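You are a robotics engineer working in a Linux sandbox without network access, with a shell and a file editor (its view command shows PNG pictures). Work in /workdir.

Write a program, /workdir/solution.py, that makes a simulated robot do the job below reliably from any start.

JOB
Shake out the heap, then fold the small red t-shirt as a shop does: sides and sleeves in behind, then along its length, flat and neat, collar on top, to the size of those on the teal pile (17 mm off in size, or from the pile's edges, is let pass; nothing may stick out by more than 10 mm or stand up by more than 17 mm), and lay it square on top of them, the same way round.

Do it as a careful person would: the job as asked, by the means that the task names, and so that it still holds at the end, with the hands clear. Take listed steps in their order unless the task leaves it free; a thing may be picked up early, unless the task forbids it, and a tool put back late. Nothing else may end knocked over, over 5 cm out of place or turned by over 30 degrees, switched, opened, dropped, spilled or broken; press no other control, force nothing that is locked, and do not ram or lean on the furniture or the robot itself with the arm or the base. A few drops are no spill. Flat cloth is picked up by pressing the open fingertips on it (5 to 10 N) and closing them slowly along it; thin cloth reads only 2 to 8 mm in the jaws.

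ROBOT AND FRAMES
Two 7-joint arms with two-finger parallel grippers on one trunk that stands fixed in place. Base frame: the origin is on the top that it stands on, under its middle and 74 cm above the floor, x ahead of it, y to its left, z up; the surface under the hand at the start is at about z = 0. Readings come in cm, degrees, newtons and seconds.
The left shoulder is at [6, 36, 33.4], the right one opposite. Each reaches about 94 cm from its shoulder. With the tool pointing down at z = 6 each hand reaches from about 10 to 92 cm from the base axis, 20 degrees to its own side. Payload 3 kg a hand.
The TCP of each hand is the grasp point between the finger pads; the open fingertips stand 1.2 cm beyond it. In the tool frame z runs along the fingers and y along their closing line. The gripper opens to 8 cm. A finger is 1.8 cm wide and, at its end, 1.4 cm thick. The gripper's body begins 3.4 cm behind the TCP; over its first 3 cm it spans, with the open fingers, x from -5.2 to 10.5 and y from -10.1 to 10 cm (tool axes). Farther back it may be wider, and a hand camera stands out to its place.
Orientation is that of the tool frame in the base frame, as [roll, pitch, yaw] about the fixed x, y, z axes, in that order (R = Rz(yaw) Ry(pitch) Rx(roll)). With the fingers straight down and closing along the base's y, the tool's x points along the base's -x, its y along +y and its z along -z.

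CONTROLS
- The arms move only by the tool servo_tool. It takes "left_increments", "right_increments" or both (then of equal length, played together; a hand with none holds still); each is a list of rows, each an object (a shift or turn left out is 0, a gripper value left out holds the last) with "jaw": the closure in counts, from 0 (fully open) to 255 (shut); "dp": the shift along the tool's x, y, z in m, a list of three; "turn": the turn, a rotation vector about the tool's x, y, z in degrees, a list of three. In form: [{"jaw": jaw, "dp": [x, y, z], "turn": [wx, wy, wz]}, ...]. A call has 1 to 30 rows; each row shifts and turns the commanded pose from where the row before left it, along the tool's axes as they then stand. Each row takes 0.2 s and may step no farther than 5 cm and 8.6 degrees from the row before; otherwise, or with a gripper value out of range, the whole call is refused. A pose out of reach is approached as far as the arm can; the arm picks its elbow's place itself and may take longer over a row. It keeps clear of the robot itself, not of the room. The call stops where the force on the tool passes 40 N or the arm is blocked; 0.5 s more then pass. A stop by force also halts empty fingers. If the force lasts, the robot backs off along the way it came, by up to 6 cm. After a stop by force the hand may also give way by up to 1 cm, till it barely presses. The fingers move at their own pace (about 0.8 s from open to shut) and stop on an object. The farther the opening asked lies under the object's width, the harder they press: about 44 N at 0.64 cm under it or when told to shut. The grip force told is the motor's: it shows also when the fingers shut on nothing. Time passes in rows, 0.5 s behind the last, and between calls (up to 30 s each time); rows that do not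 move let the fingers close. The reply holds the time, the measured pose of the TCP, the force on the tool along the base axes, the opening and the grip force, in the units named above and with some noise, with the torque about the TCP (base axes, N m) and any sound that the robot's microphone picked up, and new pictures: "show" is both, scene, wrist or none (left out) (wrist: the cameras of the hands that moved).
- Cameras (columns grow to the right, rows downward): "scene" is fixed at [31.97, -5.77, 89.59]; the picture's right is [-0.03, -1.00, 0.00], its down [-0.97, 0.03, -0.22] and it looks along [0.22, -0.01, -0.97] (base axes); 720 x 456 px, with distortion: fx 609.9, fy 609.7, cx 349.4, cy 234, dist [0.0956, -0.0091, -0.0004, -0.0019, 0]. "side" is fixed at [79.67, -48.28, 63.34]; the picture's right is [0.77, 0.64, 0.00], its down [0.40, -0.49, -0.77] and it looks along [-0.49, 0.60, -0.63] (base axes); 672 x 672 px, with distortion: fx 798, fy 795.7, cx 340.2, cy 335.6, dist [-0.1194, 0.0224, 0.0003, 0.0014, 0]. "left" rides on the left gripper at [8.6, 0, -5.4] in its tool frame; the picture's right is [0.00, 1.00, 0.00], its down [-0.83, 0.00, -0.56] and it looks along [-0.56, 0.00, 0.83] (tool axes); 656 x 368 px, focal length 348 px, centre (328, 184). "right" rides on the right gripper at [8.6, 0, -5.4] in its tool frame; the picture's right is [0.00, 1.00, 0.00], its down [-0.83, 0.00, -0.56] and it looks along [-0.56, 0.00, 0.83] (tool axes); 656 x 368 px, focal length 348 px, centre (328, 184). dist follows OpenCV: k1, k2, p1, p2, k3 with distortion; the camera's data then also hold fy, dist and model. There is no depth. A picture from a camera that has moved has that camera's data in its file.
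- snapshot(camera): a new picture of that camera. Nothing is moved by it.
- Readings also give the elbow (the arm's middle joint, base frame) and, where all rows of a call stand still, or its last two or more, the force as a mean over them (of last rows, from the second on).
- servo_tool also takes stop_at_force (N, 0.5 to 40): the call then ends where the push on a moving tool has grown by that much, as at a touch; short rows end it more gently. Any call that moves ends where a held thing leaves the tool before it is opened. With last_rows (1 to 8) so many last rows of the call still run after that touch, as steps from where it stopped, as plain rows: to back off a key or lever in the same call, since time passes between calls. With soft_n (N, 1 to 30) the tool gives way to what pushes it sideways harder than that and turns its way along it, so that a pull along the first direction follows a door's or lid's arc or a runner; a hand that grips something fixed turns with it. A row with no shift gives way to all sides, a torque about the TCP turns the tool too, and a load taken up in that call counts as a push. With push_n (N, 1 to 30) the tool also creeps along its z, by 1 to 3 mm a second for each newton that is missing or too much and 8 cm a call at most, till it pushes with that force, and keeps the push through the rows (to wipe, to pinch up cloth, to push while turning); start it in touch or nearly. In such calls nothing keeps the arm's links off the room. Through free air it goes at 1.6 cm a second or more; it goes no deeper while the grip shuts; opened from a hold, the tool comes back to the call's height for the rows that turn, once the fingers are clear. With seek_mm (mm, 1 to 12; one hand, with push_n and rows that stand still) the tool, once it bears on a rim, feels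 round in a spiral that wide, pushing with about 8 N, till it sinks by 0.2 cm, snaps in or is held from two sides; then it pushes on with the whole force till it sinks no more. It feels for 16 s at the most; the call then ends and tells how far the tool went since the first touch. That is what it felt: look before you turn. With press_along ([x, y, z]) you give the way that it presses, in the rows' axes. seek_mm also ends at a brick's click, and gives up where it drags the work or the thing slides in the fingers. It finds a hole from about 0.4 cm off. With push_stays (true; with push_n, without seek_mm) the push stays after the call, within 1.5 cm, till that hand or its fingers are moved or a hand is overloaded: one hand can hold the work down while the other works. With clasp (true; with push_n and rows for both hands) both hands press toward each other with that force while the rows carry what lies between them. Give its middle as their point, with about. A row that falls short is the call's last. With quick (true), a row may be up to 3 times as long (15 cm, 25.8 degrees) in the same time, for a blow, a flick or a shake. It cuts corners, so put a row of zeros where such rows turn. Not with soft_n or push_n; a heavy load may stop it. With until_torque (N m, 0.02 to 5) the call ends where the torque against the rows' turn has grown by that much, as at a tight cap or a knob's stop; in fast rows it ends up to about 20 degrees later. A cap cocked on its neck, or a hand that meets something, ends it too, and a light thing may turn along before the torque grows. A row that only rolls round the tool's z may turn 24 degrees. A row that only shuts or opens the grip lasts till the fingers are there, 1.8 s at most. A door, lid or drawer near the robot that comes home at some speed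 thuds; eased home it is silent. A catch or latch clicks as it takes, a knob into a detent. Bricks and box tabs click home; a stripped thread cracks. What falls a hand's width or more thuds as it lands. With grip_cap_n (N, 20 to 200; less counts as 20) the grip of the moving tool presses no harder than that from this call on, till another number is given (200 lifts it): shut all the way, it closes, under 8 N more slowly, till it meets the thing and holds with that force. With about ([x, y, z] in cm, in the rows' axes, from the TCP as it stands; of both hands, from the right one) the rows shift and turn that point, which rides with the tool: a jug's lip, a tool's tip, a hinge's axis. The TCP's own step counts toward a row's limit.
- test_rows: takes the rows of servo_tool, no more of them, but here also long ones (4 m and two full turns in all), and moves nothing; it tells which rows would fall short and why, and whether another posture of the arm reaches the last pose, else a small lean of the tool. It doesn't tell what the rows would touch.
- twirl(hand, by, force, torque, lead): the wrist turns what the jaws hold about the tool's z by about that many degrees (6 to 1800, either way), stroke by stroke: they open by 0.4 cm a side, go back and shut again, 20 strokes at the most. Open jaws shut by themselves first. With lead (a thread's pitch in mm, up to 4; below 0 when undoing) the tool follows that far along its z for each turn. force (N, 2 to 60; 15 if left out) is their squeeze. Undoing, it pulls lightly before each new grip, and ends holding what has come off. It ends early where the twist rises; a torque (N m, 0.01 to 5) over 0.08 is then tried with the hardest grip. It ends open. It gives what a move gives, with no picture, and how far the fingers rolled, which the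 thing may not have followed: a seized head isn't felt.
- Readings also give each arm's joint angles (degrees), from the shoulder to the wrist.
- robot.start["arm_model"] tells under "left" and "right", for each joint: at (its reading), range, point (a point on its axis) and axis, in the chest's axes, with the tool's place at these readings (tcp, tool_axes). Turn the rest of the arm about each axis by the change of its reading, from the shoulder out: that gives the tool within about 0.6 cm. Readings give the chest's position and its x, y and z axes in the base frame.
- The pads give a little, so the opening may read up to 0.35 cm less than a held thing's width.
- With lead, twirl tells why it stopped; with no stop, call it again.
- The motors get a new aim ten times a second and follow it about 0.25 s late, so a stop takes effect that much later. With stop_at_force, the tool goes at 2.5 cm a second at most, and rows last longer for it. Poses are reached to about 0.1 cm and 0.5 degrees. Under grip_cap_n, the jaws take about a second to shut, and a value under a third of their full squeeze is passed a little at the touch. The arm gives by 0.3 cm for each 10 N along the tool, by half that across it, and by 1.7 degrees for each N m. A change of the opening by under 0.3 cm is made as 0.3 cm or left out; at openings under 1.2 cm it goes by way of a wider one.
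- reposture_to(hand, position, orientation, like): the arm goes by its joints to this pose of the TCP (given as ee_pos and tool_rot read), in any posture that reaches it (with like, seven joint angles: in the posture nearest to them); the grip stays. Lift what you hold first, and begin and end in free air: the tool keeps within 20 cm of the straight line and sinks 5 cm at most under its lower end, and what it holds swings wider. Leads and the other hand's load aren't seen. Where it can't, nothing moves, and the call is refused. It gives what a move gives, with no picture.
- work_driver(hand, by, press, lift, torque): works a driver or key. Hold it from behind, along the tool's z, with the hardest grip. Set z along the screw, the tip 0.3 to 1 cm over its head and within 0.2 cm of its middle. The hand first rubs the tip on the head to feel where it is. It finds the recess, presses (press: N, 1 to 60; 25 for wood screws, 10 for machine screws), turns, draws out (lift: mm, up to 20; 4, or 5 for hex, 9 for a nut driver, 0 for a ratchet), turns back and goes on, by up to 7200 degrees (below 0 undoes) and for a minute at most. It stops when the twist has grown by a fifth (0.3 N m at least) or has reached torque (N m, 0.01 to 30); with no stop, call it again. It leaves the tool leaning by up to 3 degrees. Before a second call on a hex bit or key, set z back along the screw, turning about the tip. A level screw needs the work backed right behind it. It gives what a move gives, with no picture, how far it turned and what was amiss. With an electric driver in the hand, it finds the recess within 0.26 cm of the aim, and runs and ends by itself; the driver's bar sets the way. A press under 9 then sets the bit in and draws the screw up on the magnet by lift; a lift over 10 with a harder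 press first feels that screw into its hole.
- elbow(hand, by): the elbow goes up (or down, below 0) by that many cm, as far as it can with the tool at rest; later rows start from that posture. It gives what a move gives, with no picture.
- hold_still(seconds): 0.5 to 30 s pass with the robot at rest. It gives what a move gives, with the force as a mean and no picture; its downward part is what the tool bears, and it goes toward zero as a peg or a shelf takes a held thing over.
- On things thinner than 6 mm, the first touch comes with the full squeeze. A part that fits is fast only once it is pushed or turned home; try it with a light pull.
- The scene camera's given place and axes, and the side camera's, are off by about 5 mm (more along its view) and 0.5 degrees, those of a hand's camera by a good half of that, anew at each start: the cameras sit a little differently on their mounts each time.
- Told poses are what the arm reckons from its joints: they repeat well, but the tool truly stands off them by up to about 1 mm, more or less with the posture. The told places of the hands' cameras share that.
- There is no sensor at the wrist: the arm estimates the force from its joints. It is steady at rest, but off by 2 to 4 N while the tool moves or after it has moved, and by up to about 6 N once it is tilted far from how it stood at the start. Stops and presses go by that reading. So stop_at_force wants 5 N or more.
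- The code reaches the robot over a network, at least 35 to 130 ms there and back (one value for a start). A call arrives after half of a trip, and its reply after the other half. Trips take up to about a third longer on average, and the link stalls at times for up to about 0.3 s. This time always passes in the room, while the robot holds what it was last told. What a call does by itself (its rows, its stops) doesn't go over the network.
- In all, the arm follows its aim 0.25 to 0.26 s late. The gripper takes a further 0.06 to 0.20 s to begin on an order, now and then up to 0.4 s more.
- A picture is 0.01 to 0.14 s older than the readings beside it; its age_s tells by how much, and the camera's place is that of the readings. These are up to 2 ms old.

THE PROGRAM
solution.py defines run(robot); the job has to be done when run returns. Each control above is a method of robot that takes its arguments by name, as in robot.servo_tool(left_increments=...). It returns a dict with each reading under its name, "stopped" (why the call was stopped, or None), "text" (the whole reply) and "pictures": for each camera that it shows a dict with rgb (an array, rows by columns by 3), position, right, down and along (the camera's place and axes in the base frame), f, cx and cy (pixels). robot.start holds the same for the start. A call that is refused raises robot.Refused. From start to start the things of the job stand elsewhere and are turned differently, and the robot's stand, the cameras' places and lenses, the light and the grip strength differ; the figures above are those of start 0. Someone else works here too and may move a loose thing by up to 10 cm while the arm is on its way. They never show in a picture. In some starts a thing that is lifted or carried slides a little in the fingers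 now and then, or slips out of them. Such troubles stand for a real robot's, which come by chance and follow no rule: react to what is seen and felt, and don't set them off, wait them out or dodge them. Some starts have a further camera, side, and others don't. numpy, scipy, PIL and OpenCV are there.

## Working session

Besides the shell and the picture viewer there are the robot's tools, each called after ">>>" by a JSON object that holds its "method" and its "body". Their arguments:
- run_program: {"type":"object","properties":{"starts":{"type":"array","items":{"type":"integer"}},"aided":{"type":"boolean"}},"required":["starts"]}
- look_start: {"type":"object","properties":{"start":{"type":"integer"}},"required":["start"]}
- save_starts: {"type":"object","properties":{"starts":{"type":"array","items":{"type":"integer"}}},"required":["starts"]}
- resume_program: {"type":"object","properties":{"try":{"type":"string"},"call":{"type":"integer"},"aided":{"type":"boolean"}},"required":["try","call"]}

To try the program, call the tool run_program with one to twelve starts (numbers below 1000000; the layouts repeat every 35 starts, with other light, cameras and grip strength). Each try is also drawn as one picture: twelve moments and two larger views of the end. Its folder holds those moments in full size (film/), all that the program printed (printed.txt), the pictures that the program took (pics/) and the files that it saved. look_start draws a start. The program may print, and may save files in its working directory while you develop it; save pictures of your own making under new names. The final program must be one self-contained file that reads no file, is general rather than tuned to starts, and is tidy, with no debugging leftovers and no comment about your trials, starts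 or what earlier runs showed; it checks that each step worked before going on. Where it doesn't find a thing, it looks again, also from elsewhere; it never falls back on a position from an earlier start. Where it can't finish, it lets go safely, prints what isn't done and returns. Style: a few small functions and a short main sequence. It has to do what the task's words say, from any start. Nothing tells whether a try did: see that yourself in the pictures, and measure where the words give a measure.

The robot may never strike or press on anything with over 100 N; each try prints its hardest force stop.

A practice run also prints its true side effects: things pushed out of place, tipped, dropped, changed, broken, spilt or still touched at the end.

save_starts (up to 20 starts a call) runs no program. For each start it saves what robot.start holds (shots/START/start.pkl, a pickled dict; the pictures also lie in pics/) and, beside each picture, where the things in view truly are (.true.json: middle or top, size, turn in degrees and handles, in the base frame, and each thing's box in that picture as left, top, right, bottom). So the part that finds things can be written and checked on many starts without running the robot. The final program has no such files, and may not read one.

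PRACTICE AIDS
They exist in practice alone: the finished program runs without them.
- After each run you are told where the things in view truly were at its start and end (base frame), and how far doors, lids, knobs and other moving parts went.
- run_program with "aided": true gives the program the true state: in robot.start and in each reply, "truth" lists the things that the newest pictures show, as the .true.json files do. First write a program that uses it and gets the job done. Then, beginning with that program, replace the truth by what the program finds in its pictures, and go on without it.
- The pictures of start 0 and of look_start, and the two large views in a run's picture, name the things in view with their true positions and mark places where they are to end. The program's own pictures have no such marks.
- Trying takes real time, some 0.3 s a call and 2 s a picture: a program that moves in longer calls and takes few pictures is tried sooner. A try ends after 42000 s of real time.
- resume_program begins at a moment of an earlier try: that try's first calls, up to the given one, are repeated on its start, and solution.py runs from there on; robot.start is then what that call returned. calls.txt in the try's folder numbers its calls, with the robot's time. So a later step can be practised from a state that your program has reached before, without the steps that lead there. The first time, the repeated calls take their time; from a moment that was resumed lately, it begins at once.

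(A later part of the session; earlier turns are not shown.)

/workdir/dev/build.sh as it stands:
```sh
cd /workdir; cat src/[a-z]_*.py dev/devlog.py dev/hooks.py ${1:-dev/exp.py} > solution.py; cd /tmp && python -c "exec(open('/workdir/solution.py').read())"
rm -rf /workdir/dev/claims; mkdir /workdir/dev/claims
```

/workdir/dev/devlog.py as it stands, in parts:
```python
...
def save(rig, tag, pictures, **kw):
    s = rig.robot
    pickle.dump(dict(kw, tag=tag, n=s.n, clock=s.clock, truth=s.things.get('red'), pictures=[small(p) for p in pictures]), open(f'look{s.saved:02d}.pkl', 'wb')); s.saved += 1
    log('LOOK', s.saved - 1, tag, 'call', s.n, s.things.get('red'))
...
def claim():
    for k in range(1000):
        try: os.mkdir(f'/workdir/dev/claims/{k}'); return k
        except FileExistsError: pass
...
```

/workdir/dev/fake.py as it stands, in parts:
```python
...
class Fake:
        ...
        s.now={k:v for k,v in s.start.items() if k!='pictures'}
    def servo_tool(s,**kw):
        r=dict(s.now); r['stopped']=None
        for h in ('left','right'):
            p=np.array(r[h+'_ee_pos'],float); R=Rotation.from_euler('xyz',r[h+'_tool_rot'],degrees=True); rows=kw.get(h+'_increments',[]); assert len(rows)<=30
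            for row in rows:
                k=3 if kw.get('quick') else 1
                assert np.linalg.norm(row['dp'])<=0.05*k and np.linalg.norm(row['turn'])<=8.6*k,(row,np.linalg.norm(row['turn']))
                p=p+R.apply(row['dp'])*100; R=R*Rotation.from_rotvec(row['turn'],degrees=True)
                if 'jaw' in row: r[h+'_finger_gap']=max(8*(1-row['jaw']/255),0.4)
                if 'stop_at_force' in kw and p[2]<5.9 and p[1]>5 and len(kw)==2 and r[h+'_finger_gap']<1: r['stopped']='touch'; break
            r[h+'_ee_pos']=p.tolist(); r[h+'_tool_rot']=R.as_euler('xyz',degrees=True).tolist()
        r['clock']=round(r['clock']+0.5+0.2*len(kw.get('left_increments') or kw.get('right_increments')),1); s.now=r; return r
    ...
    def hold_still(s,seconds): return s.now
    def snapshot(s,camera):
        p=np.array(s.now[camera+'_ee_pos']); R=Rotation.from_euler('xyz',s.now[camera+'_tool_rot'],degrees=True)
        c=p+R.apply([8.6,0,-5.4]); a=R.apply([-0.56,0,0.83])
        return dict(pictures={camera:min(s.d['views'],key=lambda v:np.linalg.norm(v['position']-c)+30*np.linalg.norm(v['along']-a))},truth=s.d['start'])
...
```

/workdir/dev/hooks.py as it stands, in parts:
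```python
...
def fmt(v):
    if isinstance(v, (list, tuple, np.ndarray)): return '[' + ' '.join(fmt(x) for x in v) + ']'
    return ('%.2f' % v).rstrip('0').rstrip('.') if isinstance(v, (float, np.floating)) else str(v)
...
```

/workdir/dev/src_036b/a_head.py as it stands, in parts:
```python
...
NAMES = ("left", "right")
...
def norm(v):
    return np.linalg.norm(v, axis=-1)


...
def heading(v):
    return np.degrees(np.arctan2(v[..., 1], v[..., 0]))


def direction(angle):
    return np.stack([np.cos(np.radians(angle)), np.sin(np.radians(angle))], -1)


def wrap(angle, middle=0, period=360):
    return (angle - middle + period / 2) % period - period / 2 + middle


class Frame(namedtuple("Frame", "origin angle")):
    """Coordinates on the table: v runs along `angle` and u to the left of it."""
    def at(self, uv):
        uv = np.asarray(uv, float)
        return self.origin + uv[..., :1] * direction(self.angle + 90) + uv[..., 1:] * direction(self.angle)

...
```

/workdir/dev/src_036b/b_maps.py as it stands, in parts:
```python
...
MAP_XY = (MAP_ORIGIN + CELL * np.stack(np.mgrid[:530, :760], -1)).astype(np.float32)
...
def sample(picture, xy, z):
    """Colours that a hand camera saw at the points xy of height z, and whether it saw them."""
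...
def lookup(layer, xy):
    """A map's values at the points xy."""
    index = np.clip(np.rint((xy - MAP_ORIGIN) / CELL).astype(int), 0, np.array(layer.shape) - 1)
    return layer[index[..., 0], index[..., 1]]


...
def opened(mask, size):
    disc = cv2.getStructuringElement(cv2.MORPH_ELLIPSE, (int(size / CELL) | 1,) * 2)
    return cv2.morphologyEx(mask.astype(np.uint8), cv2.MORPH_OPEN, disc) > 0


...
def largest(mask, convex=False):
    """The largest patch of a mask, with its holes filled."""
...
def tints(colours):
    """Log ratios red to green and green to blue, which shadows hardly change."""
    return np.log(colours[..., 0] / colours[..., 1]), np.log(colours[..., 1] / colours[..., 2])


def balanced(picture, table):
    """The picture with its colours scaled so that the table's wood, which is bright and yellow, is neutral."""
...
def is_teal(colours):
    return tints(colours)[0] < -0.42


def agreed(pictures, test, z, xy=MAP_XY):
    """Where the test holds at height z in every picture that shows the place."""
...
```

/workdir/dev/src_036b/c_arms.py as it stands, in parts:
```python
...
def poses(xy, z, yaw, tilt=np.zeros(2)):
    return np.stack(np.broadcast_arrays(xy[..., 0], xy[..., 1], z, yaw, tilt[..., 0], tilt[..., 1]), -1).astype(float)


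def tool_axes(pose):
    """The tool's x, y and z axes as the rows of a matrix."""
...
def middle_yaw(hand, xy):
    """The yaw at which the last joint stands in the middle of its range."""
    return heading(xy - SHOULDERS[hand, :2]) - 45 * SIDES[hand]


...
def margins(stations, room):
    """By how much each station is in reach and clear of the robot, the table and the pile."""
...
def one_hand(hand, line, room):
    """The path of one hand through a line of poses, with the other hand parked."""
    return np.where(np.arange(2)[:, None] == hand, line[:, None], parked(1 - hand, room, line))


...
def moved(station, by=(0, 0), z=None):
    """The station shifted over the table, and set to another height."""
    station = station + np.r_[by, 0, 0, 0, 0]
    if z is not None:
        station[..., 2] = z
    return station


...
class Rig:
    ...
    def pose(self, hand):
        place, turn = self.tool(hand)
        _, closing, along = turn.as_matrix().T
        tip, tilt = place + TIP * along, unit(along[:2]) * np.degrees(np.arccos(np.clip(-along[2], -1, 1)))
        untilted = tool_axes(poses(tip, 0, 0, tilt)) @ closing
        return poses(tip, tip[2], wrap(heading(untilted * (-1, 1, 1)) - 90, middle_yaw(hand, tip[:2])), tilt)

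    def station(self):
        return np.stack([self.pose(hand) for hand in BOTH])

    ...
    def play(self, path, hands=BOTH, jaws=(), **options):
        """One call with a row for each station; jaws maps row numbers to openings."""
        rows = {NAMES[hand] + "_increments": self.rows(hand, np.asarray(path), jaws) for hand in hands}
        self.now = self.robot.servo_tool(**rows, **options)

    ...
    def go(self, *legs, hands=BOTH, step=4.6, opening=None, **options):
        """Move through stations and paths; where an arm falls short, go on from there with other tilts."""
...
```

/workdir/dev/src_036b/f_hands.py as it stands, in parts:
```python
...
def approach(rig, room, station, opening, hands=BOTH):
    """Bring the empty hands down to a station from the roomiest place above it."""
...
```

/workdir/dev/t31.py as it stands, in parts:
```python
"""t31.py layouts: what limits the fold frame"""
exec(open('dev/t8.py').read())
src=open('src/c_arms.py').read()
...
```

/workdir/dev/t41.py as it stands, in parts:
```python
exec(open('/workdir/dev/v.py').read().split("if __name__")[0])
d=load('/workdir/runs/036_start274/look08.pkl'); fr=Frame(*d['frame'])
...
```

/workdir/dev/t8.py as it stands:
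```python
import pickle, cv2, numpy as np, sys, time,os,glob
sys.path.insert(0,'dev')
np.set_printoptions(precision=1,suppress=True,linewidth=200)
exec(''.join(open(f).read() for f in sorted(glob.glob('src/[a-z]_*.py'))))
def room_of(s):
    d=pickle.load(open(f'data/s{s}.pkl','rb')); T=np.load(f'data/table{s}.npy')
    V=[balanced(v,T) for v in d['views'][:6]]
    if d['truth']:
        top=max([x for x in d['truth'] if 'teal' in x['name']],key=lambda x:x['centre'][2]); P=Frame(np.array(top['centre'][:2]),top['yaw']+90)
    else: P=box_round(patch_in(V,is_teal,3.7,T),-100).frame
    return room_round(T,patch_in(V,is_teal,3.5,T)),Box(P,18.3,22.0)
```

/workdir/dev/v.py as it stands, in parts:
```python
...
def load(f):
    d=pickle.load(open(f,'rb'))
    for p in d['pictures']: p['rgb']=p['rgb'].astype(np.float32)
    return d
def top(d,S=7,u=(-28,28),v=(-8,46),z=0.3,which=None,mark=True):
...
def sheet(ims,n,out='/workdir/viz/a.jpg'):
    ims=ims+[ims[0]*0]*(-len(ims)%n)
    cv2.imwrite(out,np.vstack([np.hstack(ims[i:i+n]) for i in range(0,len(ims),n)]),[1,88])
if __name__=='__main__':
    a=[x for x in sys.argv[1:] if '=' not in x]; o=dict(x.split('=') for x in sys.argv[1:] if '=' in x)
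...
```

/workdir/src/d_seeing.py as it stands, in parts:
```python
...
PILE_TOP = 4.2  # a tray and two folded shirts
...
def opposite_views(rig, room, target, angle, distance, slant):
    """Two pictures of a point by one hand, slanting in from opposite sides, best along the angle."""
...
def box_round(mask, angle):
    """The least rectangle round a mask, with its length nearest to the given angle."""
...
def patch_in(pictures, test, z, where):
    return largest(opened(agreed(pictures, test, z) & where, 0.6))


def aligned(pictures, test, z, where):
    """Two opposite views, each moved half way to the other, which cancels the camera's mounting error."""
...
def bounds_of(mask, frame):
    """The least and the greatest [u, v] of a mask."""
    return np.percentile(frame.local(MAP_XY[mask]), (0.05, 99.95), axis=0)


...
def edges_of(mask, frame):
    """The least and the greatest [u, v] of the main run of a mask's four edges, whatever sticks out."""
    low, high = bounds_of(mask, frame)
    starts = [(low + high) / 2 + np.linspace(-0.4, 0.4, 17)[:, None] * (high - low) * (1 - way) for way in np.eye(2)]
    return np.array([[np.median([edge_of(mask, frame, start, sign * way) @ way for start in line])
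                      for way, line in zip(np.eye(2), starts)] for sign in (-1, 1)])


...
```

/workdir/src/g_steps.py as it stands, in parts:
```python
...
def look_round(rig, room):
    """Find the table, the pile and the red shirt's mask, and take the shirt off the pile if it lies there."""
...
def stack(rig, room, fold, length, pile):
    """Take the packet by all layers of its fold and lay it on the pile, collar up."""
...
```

View /workdir/viz/a.jpg

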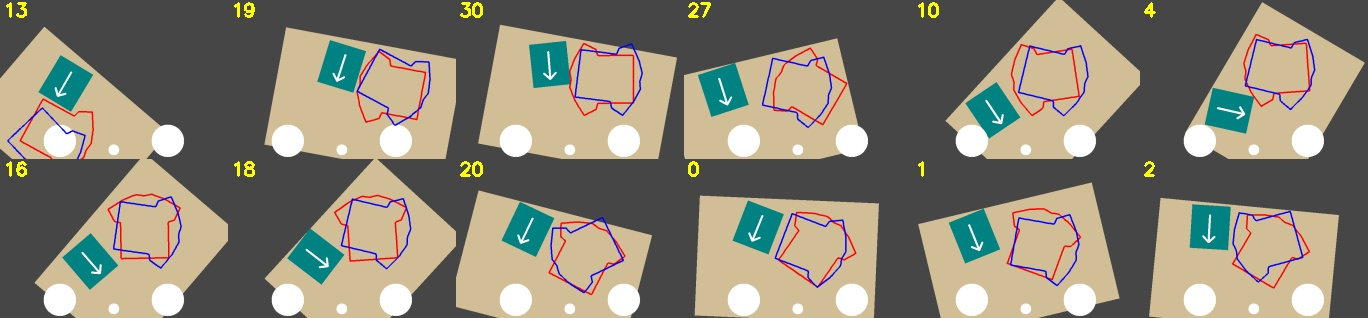

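```bash
cd /workdir; python - <<'F'
import pickle,cv2,numpy as np,json
d=pickle.load(open('data/s19.pkl','rb'))
for t in d['truth']: print({k:v for k,v in t.items() if k not in('box','corners','own_corners')})
d=pickle.load(open('data/s13.pkl','rb'))
for t in d['truth']: print(t['name'],t.get('centre'),t.get('yaw'))
a=cv2.imread('shots/13/pics/000_scene.png') if __import__('os').path.exists('shots/13/pics/000_scene.png') else None
print(__import__('os').listdir('shots/13'), __import__('os').listdir('shots/13/pics'))
e=pickle.load(open(sorted(__import__('glob').glob('runs/036_start251/look*.pkl'))[-1],'rb'))
im=[np.clip(p['rgb'].astype(np.float32)*[215,200,170],0,255).astype(np.uint8)[:,:,::-1] for p in e['pictures']]
s=[pickle.load(open(f'shots/{k}/start.pkl','rb'))['pictures']['scene']['rgb'][:,:,::-1] for k in (13,19)]
cv2.imwrite('viz/a.jpg',np.vstack([np.hstack(im),np.hstack([cv2.resize(x,(656,415)) for x in s])]))
F
```

```text
{'name': 'small red t-shirt', 'centre': [52.1, -36.8, 3.1], 'top_z': 10.1, 'lies_open': 0.22, 'neck': [47.6, -38.2, 0.2]}
{'name': 'folded teal t-shirt', 'centre': [55.6, 0.2, 3.6], 'size': [18.9, 22.9, 2.1], 'yaw': 72.0, 'tilt': 0, 'foot_top_z': [2.6, 4.7]}
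{'name': 'folded teal t-shirt', 'centre': [54.7, 0.7, 1.5], 'size': [18.9, 22.9, 2.1], 'yaw': 69.0, 'tilt': 0, 'foot_top_z': [0.3, 2.7]}
{'name': 't-shirt tray', 'centre': [54.9, -0.1, 0.5], 'size': [24.0, 27.0, 0.9], 'yaw': 71.0, 'tilt': 0, 'foot_top_z': [0.0, 0.9]}
{'name': 'folded teal t-shirt', 'centre': [55.6, 0.2, 3.6], 'size': [18.9, 22.9, 2.1], 'yaw': 72.0, 'tilt': 0, 'foot_top_z': [2.6, 4.7]}
{'name': 'folded teal t-shirt', 'centre': [54.7, 0.7, 1.5], 'size': [18.9, 22.9, 2.1], 'yaw': 69.0, 'tilt': 0, 'foot_top_z': [0.3, 2.7]}
small red t-shirt [21.4, 4.4, 3.1] None
folded teal t-shirt [44.8, 32.5, 3.6] 60.0
folded teal t-shirt [43.2, 32.3, 1.5] 57.0
t-shirt tray [44.1, 32.4, 0.5] 58.0
folded teal t-shirt [44.8, 32.5, 3.6] 60.0
folded teal t-shirt [43.2, 32.3, 1.5] 57.0
['start.pkl', 'pics'] ['000_scene.png', '000_left.json', '000_left.png', '000_side.true.json', '000_scene.json', '000_scene.true.json', '000_right.true.json', '000_right.png', '000_left.true.json', '000_side.json', '000_right.json', '000_side.png']
```

View /workdir/viz/a.jpg

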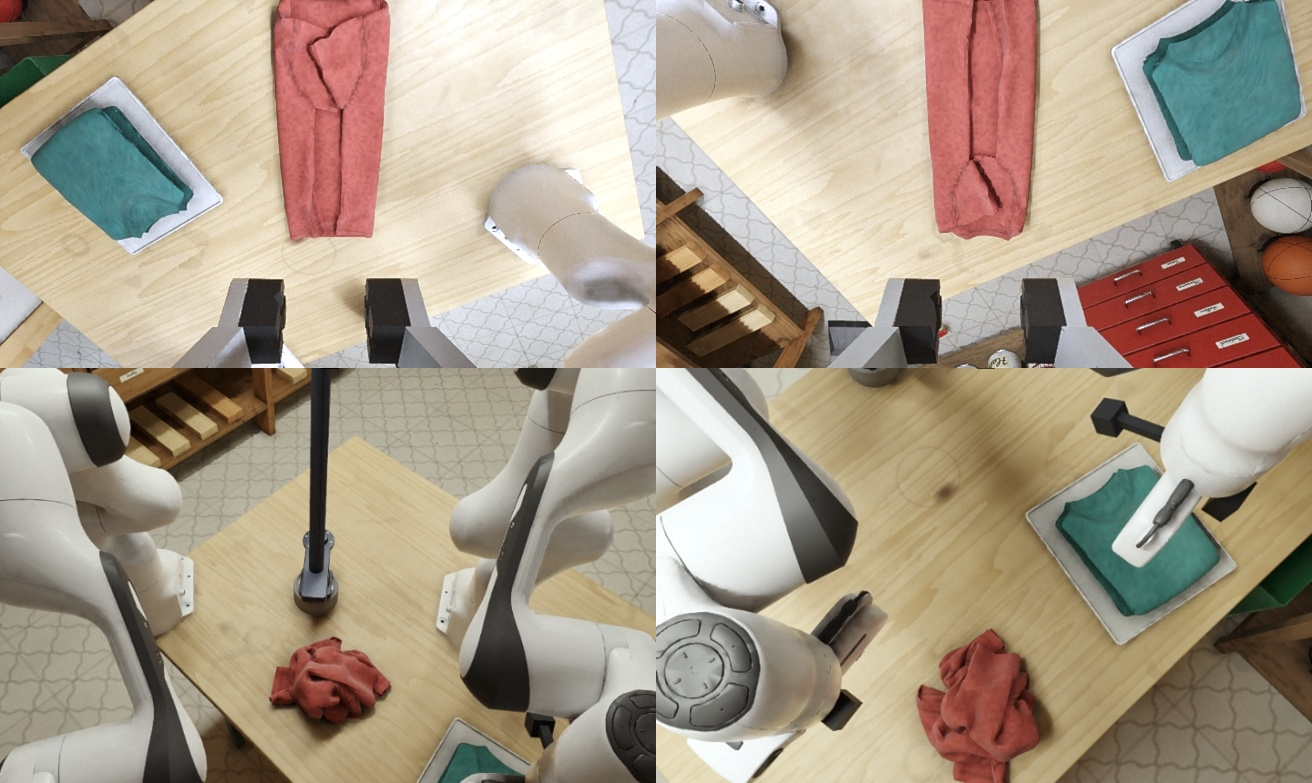

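```bash
cd /workdir; cat > dev/t42.py <<'F'
exec(open('dev/t8.py').read())
def is_tray(c): return (tints(c)[1] < -0.09) | is_teal(c)
for s in range(35):
    d=pickle.load(open(f'data/s{s}.pkl','rb')); T=np.load(f'data/table{s}.npy')
    tr=[x for x in d['truth'] or [] if 'tray' in x['name']]
    if not tr: continue
    tr=tr[0]; V=[balanced(v,T) for v in d['views']]
    room,pile=room_of(s); o=[]
    for P in (V[:6],V[6:8]):
        m=largest(opened(agreed(P,is_tray,0.8)&(room.tray_depth>-1.5),0.6))
        b=bounds_of(m,Frame(np.array(tr['centre'][:2]),tr['yaw']+90)) if m.any() else 0
        e=edges_of(m,Frame(np.array(tr['centre'][:2]),tr['yaw']+90)) if m.any() else 0
        o.append((np.abs(e)-(12,13.5)).ravel())
    print(s,len(V),*o)
F
python dev/t42.py
```

```text
0 8 [-0.4 -0.6  0.4  0.3] [-0.3 -0.2  0.4  0.4]
1 8 [-0.5 -0.2 -0.1  0.1] [-0.5 -0.1  0.4  0.1]
2 8 [-0.4 -0.1  0.5 -0.2] [-0.4 -0.   0.6 -0. ]
3 8 [-0.1  0.1  0.2 -0.3] [-1.   0.3  0.1 -0.2]
5 8 [-0.3 -0.7  0.   0. ] [-0.5 -0.6  0.2  0.3]
6 8 [-1.6 -0.1 -0.1 -0.3] [-0.1 -0.2  0.1  0.3]
7 8 [ 0.5 -0.6 -0.4  0.2] [ 0.  -0.6  0.1 -0. ]
8 8 [ 0.3  0.1 -0.4 -0.1] [-0.3 -0.2 -0.4  0. ]
9 8 [ 0.2 -0.5  0.   0.3] [-0.2 -0.3  0.2 -0.2]
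10 8 [-1.4 -0.5 -0.2 -0.1] [-2.2 -0.4 -0.1  0.3]
11 8 [-0.6 -0.3  0.7 -0. ] [-2.3 -0.2 -0.  -0.1]
12 8 [ 0.6 -0.1 -0.4  0.1] [ 0.1 -0.3 -0.   0.4]
13 8 [-0.6 -0.4  0.6  0.4] [-0.4 -0.3  0.5  0.4]
14 8 [-0.1  0.1 -0.  -0.2] [-0.  -0.1  0.3 -0.1]
15 8 [-0.   0.1 -0.1 -0.2] [-0.3 -0.1 -0.1  0. ]
16 8 [-2.4 -0.7 -0.5 -0.1] [-1.7  0.   0.2 -0.1]
17 8 [-0.9 -0.   0.4 -0.1] [-2.7  0.  -0.  -0.1]
18 8 [-0.2 -0.3  0.  -0.1] [0.  0.  0.2 0.2]
19 8 [-0.2  0.1 -0.  -0.1] [ 0.1  0.2  0.  -0.2]
20 8 [-0.4 -0.2  0.3 -0. ] [-0.3 -0.3  0.3 -0. ]
21 8 [ 0.6 -0.  -0.3 -0.2] [-0.  -0.4  0.   0.2]
22 8 [-0.2  0.1  0.1 -0.1] [-0.1 -0.1  0.6  0.2]
23 8 [-0.3 -0.  -0.1 -0.6] [-0.3 -0.1  0.   0. ]
24 8 [-0.2 -0.3  0.1  0.2] [-0.3 -0.1 -0.1  0.2]
25 8 [-0.4  0.   0.3 -0.1] [-0.2 -0.2  0.1 -0. ]
26 8 [-0.7  0.2 -0.2 -0.4] [-0.2 -1.4 -0.  -0.2]
27 8 [-0.1 -0.   0.2  0. ] [-0.1  0.   0.2  0. ]
28 8 [ 0.6 -0.1 -0.5  0.1] [-0.  -0.3  0.  -0.2]
29 8 [-0.5 -0.4  0.3  0.2] [-0.3 -0.3  0.2  0.1]
30 8 [-0.8 -0.6  0.3 -0. ] [-0.4 -0.3  0.   0.2]
31 8 [-0.3 -0.4 -0.9  0.3] [-0.4 -0.5 -0.  -0.3]
32 8 [-0.5 -0.1  0.2 -0.1] [-0.2 -0.5 -0.2 -0.3]Traceback (most recent call last):
  File "/workdir/dev/t42.py", line 4, in <module>
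    d=pickle.load(open(f'data/s{s}.pkl','rb')); T=np.load(f'data/table{s}.npy')
                  ~~~~^^^^^^^^^^^^^^^^^^^^^^^
FileNotFoundError: [Errno 2] No such file or directory: 'data/s33.pkl'
```

```bash
cd /workdir; cat > dev/e37.py <<'F'
def is_tray(colours):
    return (tints(colours)[1] < -0.09) | is_teal(colours)

def look_at_tray(rig, room):
    middle, angle = MAP_XY[room.tray_depth > 0].mean(0), box_round(room.tray_depth > 0, 0).frame.angle
    pictures = aligned(opposite_views(rig, room, np.r_[middle, PILE_TOP], angle + 45, 46, 18), is_teal, PILE_TOP - 1, norm(MAP_XY - middle) < 26)
    mask = patch_in(pictures, is_tray, 0.8, (room.tray_depth > -1.5))
    box = box_round(mask, angle)
    save(rig, 'tray', pictures, mask=mask, frame=tuple(box.frame))
    return box

def slide(rig, room, tray, shift, turn, hand, force, inset):
    a = wrap(tray.frame.angle, heading(shift) + turn, 90)
    half = (tray.length if abs(wrap(a - tray.frame.angle, 0, 180)) < 45 else tray.width) / 2
    xy = tray.frame.origin + (half - inset) * direction(a) + np.linspace(0, 1, 22)[:, None] * shift
    path = one_hand(hand, poses(xy, 0.9, wrap(a + 180, middle_yaw(hand, xy.mean(0))), -20 * direction(a)), room)
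    print('margin', margins(path, room._replace(pile_top=-1)).min().round(1), end=' ')
    hands = (hand,)
    approach(rig, room, moved(path[0], z=np.maximum(path[0, :, 2], 1.6)), 8, hands)
    down = (-tool_axes(path[0, hand])[:, 2]).tolist()
    rig.play([rig.station()] * 8, hands, push_n=force, press_along=down)
    print('z', rig.pose(hand)[2].round(2), rig.now[NAMES[hand] + '_force'], end=' ')
    rig.play(moved(path, z=rig.station()[:, 2]), hands, push_n=force, press_along=down)
    print(rig.now['stopped'], 'z', rig.pose(hand)[2].round(2), rig.now[NAMES[hand] + '_force'])
    rig.go(moved(rig.station(), z=16), hands=hands)
    show(rig, hand)

def show(rig, hand):
    for cam in ('scene', NAMES[hand]):
        t = [x for x in rig.robot.snapshot(camera=cam)['truth'] if 'red' not in x['name'] and 'shirt' in x['name']]
        if len(t) == 3: break
    print('  ', *[(x['centre'], x['yaw']) for x in t])

def experiment(rig):
    global RIG
    RIG = rig
    room, mask = look_round(rig, rig.room); rig.room = room
    tray = look_at_tray(rig, room); print(fmt(tray)); show(rig, 0)
    k = claim()
    if tray.frame.origin[0] < 30: shift = 10 * direction(wrap(tray.frame.angle, 35, 90)); how = [(0, 0), (180, 0)]
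    elif tray.frame.origin[1] > 30: shift = 8 * direction(wrap(tray.frame.angle, -90, 90)); how = [(180, 0), (0, 0)]
    else: shift = 12 * direction(wrap(tray.frame.angle, 90, 90)); how = [(180, 1), (0, 1)]
    slide(rig, room, tray, shift, *how[0], 10, 0.6)
    room, mask = look_round(rig, rig.room); rig.room = room
    tray = look_at_tray(rig, room); print(fmt(tray))
    slide(rig, room, tray, -shift, *how[1], 10, 0.6)
F
sh dev/build.sh dev/e37.py; sed -i 's/^    def servo_tool(s,\*\*kw):$/    def servo_tool(s,**kw):/' dev/fake.py; python dev/fake.py 19 27 10
```

```text
[[[55.05 -0.08] -18.5] 24.45 27.38]Traceback (most recent call last):
  File "/workdir/dev/fake.py", line 48, in <module>
    for k in sys.argv[1:]: G['run'](Fake(int(k))); print()
                           ~~~~~~~~^^^^^^^^^^^^^^
  File "/workdir/solution.py", line 1385, in run
    try: experiment(rig)
         ~~~~~~~~~~^^^^^
  File "/workdir/solution.py", line 1447, in experiment
    tray = look_at_tray(rig, room); print(fmt(tray)); show(rig, 0)
                                                      ~~~~^^^^^^^^
  File "/workdir/solution.py", line 1439, in show
    t = [x for x in rig.robot.snapshot(camera=cam)['truth'] if 'red' not in x['name'] and 'shirt' in x['name']]
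                    ~~~~~~~~~~~~~~~~~~^^^^^^^^^^^^
  File "/workdir/solution.py", line 1338, in call
    try: r = getattr(s.r, name)(**kw)
             ~~~~~~~~~~~~~~~~~~^^^^^^
  File "/workdir/dev/fake.py", line 27, in snapshot
    p=np.array(s.now[camera+'_ee_pos']); R=Rotation.from_euler('xyz',s.now[camera+'_tool_rot'],degrees=True)
               ~~~~~^^^^^^^^^^^^^^^^^^
KeyError: 'scene_ee_pos'
```

```bash
cd /workdir; sed -i "s/^    def snapshot(s,camera):$/    def snapshot(s,camera):\n        camera=camera.replace('scene','left')/" dev/fake.py; python dev/fake.py 19 27 10 | cut -c1-150
```

```text
[[[55.05 -0.08] -18.5] 24.45 27.38]
   ([55.6, 0.2, 3.6], 72.0) ([54.7, 0.7, 1.5], 69.0) ([54.9, -0.1, 0.5], 71.0)
margin 2.6 z 1.6 [0.0, 0.0, 0.0] None z 1.6 [0.0, 0.0, 0.0]
   ([55.6, 0.2, 3.6], 72.0) ([54.7, 0.7, 1.5], 69.0) ([54.9, -0.1, 0.5], 71.0)
[[[55.05 -0.08] -18.5] 24.45 27.38]
margin 2.6 z 1.6 [0.0, 0.0, 0.0] None z 1.6 [0.0, 0.0, 0.0]
   ([55.6, 0.2, 3.6], 72.0) ([54.7, 0.7, 1.5], 69.0) ([54.9, -0.1, 0.5], 71.0)

[[[39.61 49.39] 17] 24.38 27.31]
   ([39.8, 50.1, 3.6], 108.0) ([38.8, 49.1, 1.5], 105.0) ([39.5, 49.5, 0.5], 106.0)
margin 3.0 z 1.6 [0.0, 0.0, 0.0] None z 1.6 [0.0, 0.0, 0.0]
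   ([39.8, 50.1, 3.6], 108.0) ([38.8, 49.1, 1.5], 105.0) ([39.5, 49.5, 0.5], 106.0)
[[[39.61 49.39] 17] 24.38 27.31]
margin 3.0 z 1.6 [0.0, 0.0, 0.0] None z 1.6 [0.0, 0.0, 0.0]
   ([39.8, 50.1, 3.6], 108.0) ([38.8, 49.1, 1.5], 105.0) ([39.5, 49.5, 0.5], 106.0)

[[[25.74 21.21] 32] 24.35 27.34]
   ([26.2, 22.0, 3.6], 124.0)
margin -4.6 z 1.6 [0.0, 0.0, 0.0] None z 1.6 [0.0, 0.0, 0.0]
   ([26.2, 22.0, 3.6], 124.0)
[[[25.74 21.21] 32] 24.35 27.34]
margin -3.3 z 1.6 [0.0, 0.0, 0.0] None z 1.6 [0.0, 0.0, 0.0]
   ([26.2, 22.0, 3.6], 124.0)
```

>>> {"method": "run_program", "body": {"starts": [19,27,10], "aided": true}}

```text
start 19: the program ran to its end; ended at 79 s after 57 calls; force stops 0; side effects: none; picture: runs/037_start19/film.png
truly, at the start (base frame, cm): small red t-shirt middle [52.1, -36.8, 3.1], its own corners (two of the hem, then the upper outer ends) [[55.3, -35.8, 0.8], [52.8, -35.0, 0.1], [46.8, -27.8, 0.1], [54.2, -46.9, 0.2]], the middle of its top edge [47.6, -38.2, 0.2], 22% lying open; folded teal t-shirt middle [55.6, 0.2, 3.6], turned 72.0 degrees; folded teal t-shirt middle [54.7, 0.7, 1.5], turned 69.0 degrees; t-shirt tray middle [54.9, -0.1, 0.5], turned 71.0 degrees
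truly, at the end (base frame, cm): small red t-shirt middle [52.1, -36.8, 3.1], its own corners (two of the hem, then the upper outer ends) [[55.3, -35.8, 0.8], [52.8, -35.0, 0.1], [46.8, -27.8, 0.1], [54.2, -46.9, 0.2]], the middle of its top edge [47.6, -38.2, 0.2], 22% lying open; folded teal t-shirt middle [56.2, 1.0, 3.6], turned 72.0 degrees; folded teal t-shirt middle [55.3, 1.6, 1.5], turned 70.0 degrees; t-shirt tray middle [55.5, 0.8, 0.5], turned 71.0 degrees
[[[55 -0.27] -19] 24.42 27.38]
   ([55.6, 0.2, 3.6], 72.0) ([54.7, 0.7, 1.5], 69.0) ([54.9, -0.1, 0.5], 71.0)
margin 2.6 z 1.0 [-4.7, 0.2, 8.4] None z 0.98 [-2.1, -2.2, 11.9]
   ([59.7, 11.5, 3.6], 72.0) ([58.8, 12.1, 1.5], 69.0) ([59.0, 11.3, 0.5], 71.0)
[[[59.08 11.08] -20] 24.74 27.58]
margin 2.6 z 0.95 [-4.4, -0.7, 10.7] None z 0.61 [-2.2, 4.3, 11.2]
   ([56.2, 1.0, 3.6], 72.0) ([55.3, 1.6, 1.5], 70.0) ([55.5, 0.8, 0.5], 71.0)

start 27: the program ran to its end; ended at 74 s after 55 calls; force stops 0; side effects: none; picture: runs/037_start27/film.png
truly, at the start (base frame, cm): small red t-shirt middle [47.9, 19.3, 3.1], its own corners (two of the hem, then the upper outer ends) [[51.2, 20.0, 0.8], [48.8, 21.0, 0.1], [43.3, 28.7, 0.1], [49.2, 9.0, 0.2]], the middle of its top edge [43.3, 18.2, 0.2], 21% lying open; folded teal t-shirt middle [39.8, 50.1, 3.6], turned 108.0 degrees; folded teal t-shirt middle [38.8, 49.1, 1.5], turned 105.0 degrees; t-shirt tray middle [39.5, 49.5, 0.5], turned 106.0 degrees
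truly, at the end (base frame, cm): small red t-shirt middle [47.9, 19.3, 3.1], its own corners (two of the hem, then the upper outer ends) [[51.2, 20.0, 0.8], [48.8, 21.0, 0.1], [43.3, 28.6, 0.1], [49.2, 9.0, 0.2]], the middle of its top edge [43.3, 18.2, 0.2], 21% lying open; folded teal t-shirt middle [42.1, 50.4, 3.6], turned 116.0 degrees; folded teal t-shirt middle [41.4, 48.9, 1.5], turned 114.0 degrees; t-shirt tray middle [41.8, 49.7, 0.5], turned 115.0 degrees
[[[39.34 47.83] 15.5] 27.47 28.81]
   ([39.8, 50.1, 3.6], 108.0) ([38.8, 49.1, 1.5], 105.0) ([39.5, 49.5, 0.5], 106.0)
margin 3.0 z 1.11 [-1.7, -4.2, 9.9] None z 1.07 [-0.8, 5.2, 9.4]
   ([42.4, 42.7, 3.6], 109.0) ([41.4, 41.6, 1.5], 106.0) ([42.1, 42.1, 0.5], 107.0)
[[[41.67 40.69] 16.5] 26.93 29.03]
margin 3.0 z 1.06 [2.2, -3.6, 10.0] None z 0.98 [-0.2, -4.0, 11.3]
   ([42.1, 50.4, 3.6], 116.0) ([41.4, 48.9, 1.5], 114.0) ([41.8, 49.7, 0.5], 115.0)

start 10: the program ran to its end; ended at 81 s after 57 calls; force stops 1, the hardest at 49 N; side effects: tee tray was pushed out of place; picture: runs/037_start10/film.png
truly, at the start (base frame, cm): small red t-shirt middle [59.2, -4.3, 3.1], its own corners (two of the hem, then the upper outer ends) [[60.4, -1.2, 0.8], [58.2, -2.7, 0.1], [48.9, -3.1, 0.1], [68.5, -8.9, 0.2]], the middle of its top edge [57.6, -8.8, 0.2], 22% lying open; folded teal t-shirt middle [26.2, 22.0, 3.6], turned 124.0 degrees
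truly, at the end (base frame, cm): small red t-shirt middle [59.2, -4.3, 3.1], its own corners (two of the hem, then the upper outer ends) [[60.4, -1.2, 0.8], [58.2, -2.7, 0.1], [48.9, -3.1, 0.1], [68.5, -8.9, 0.2]], the middle of its top edge [57.6, -8.8, 0.2], 22% lying open; folded teal t-shirt middle [17.9, 16.8, 3.6], turned 124.0 degrees; folded teal t-shirt middle [17.2, 16.1, 1.5], turned 122.0 degrees; t-shirt tray middle [17.7, 16.1, 0.5], turned 123.0 degrees
[[[26.12 21.21] 32] 24.09 27.11]
   ([26.2, 22.0, 3.6], 124.0) ([25.5, 21.4, 1.5], 122.0) ([26.1, 21.4, 0.5], 123.0)
margin -4.6 z 1.17 [-4.2, 0.9, 10.8] stopped in row 9 (left hand): the force on the tool passed its limit at 49 N (the readings are from after the stop); the commanded pose is now the measured one z 0.34 [-1.3, 0.0, 1.8]
   ([26.3, 22.0, 3.6], 124.0) ([25.6, 21.4, 1.5], 122.0) ([26.1, 21.4, 0.5], 123.0)
[[[26.1 21.22] 32] 24.08 27.12]
margin -3.0 z 1.14 [-1.6, 1.6, 8.1] None z 1.16 [2.2, 3.5, 7.4]
   ([17.9, 16.8, 3.6], 124.0) ([17.2, 16.1, 1.5], 122.0) ([17.7, 16.1, 0.5], 123.0)
```

```bash
cd /workdir; cat > dev/t43.py <<'F'
exec(open('/workdir/dev/v.py').read().split("if __name__")[0])
ims=[]
for f in sorted(glob.glob('/workdir/runs/037_start*/look00.pkl')):
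    d=load(f)
    for w in (0,1):
        im=top(d,7,(-18,18),(-18,18),0.8,which=w,mark=False); ims.append(im)
    fr=Frame(*d['frame']); xy=fr.at(np.stack(np.meshgrid(np.arange(18,-18,-1/7),np.arange(18,-18,-1/7)),-1))
    for w in (0,1):
        t=tints(sample(d['pictures'][w],xy,0.8)[0])[1]; ims.append(cv2.applyColorMap(np.clip((t+0.5)*400,0,255).astype(np.uint8),cv2.COLORMAP_JET))
        print(f[14:26],np.median(t[126-50:126+50,126+74:126+82]).round(2),np.median(t[126-50:126+50,126-82:126-74]).round(2),np.percentile(t[:20],[1,5,50]).round(2).tolist(),np.percentile(t[-20:],[1,5,50]).round(2).tolist())
    ims.append(np.repeat(lookup(d['mask'],xy)[...,None],3,-1).astype(np.uint8)*255)
sheet(ims,5)
F
python dev/t43.py
```

```text
037_start10/ -0.21 -0.06 [-0.11, -0.1, 0.04] [-0.24, -0.23, -0.02]
037_start10/ -0.24 -0.15 [-0.26, -0.25, 0.04] [-0.28, -0.05, -0.02]
037_start19/ -0.26 -0.19 [-0.07, -0.05, -0.0] [-0.28, -0.28, -0.05]
037_start19/ -0.22 -0.11 [-0.24, -0.23, -0.01] [-0.05, -0.05, -0.02]
037_start27/ -0.04 -0.24 [-0.14, -0.13, 0.0] [-0.1, -0.09, -0.05]
037_start27/ -0.1 -0.15 [-0.06, -0.05, 0.05] [-0.12, -0.11, -0.06]
```

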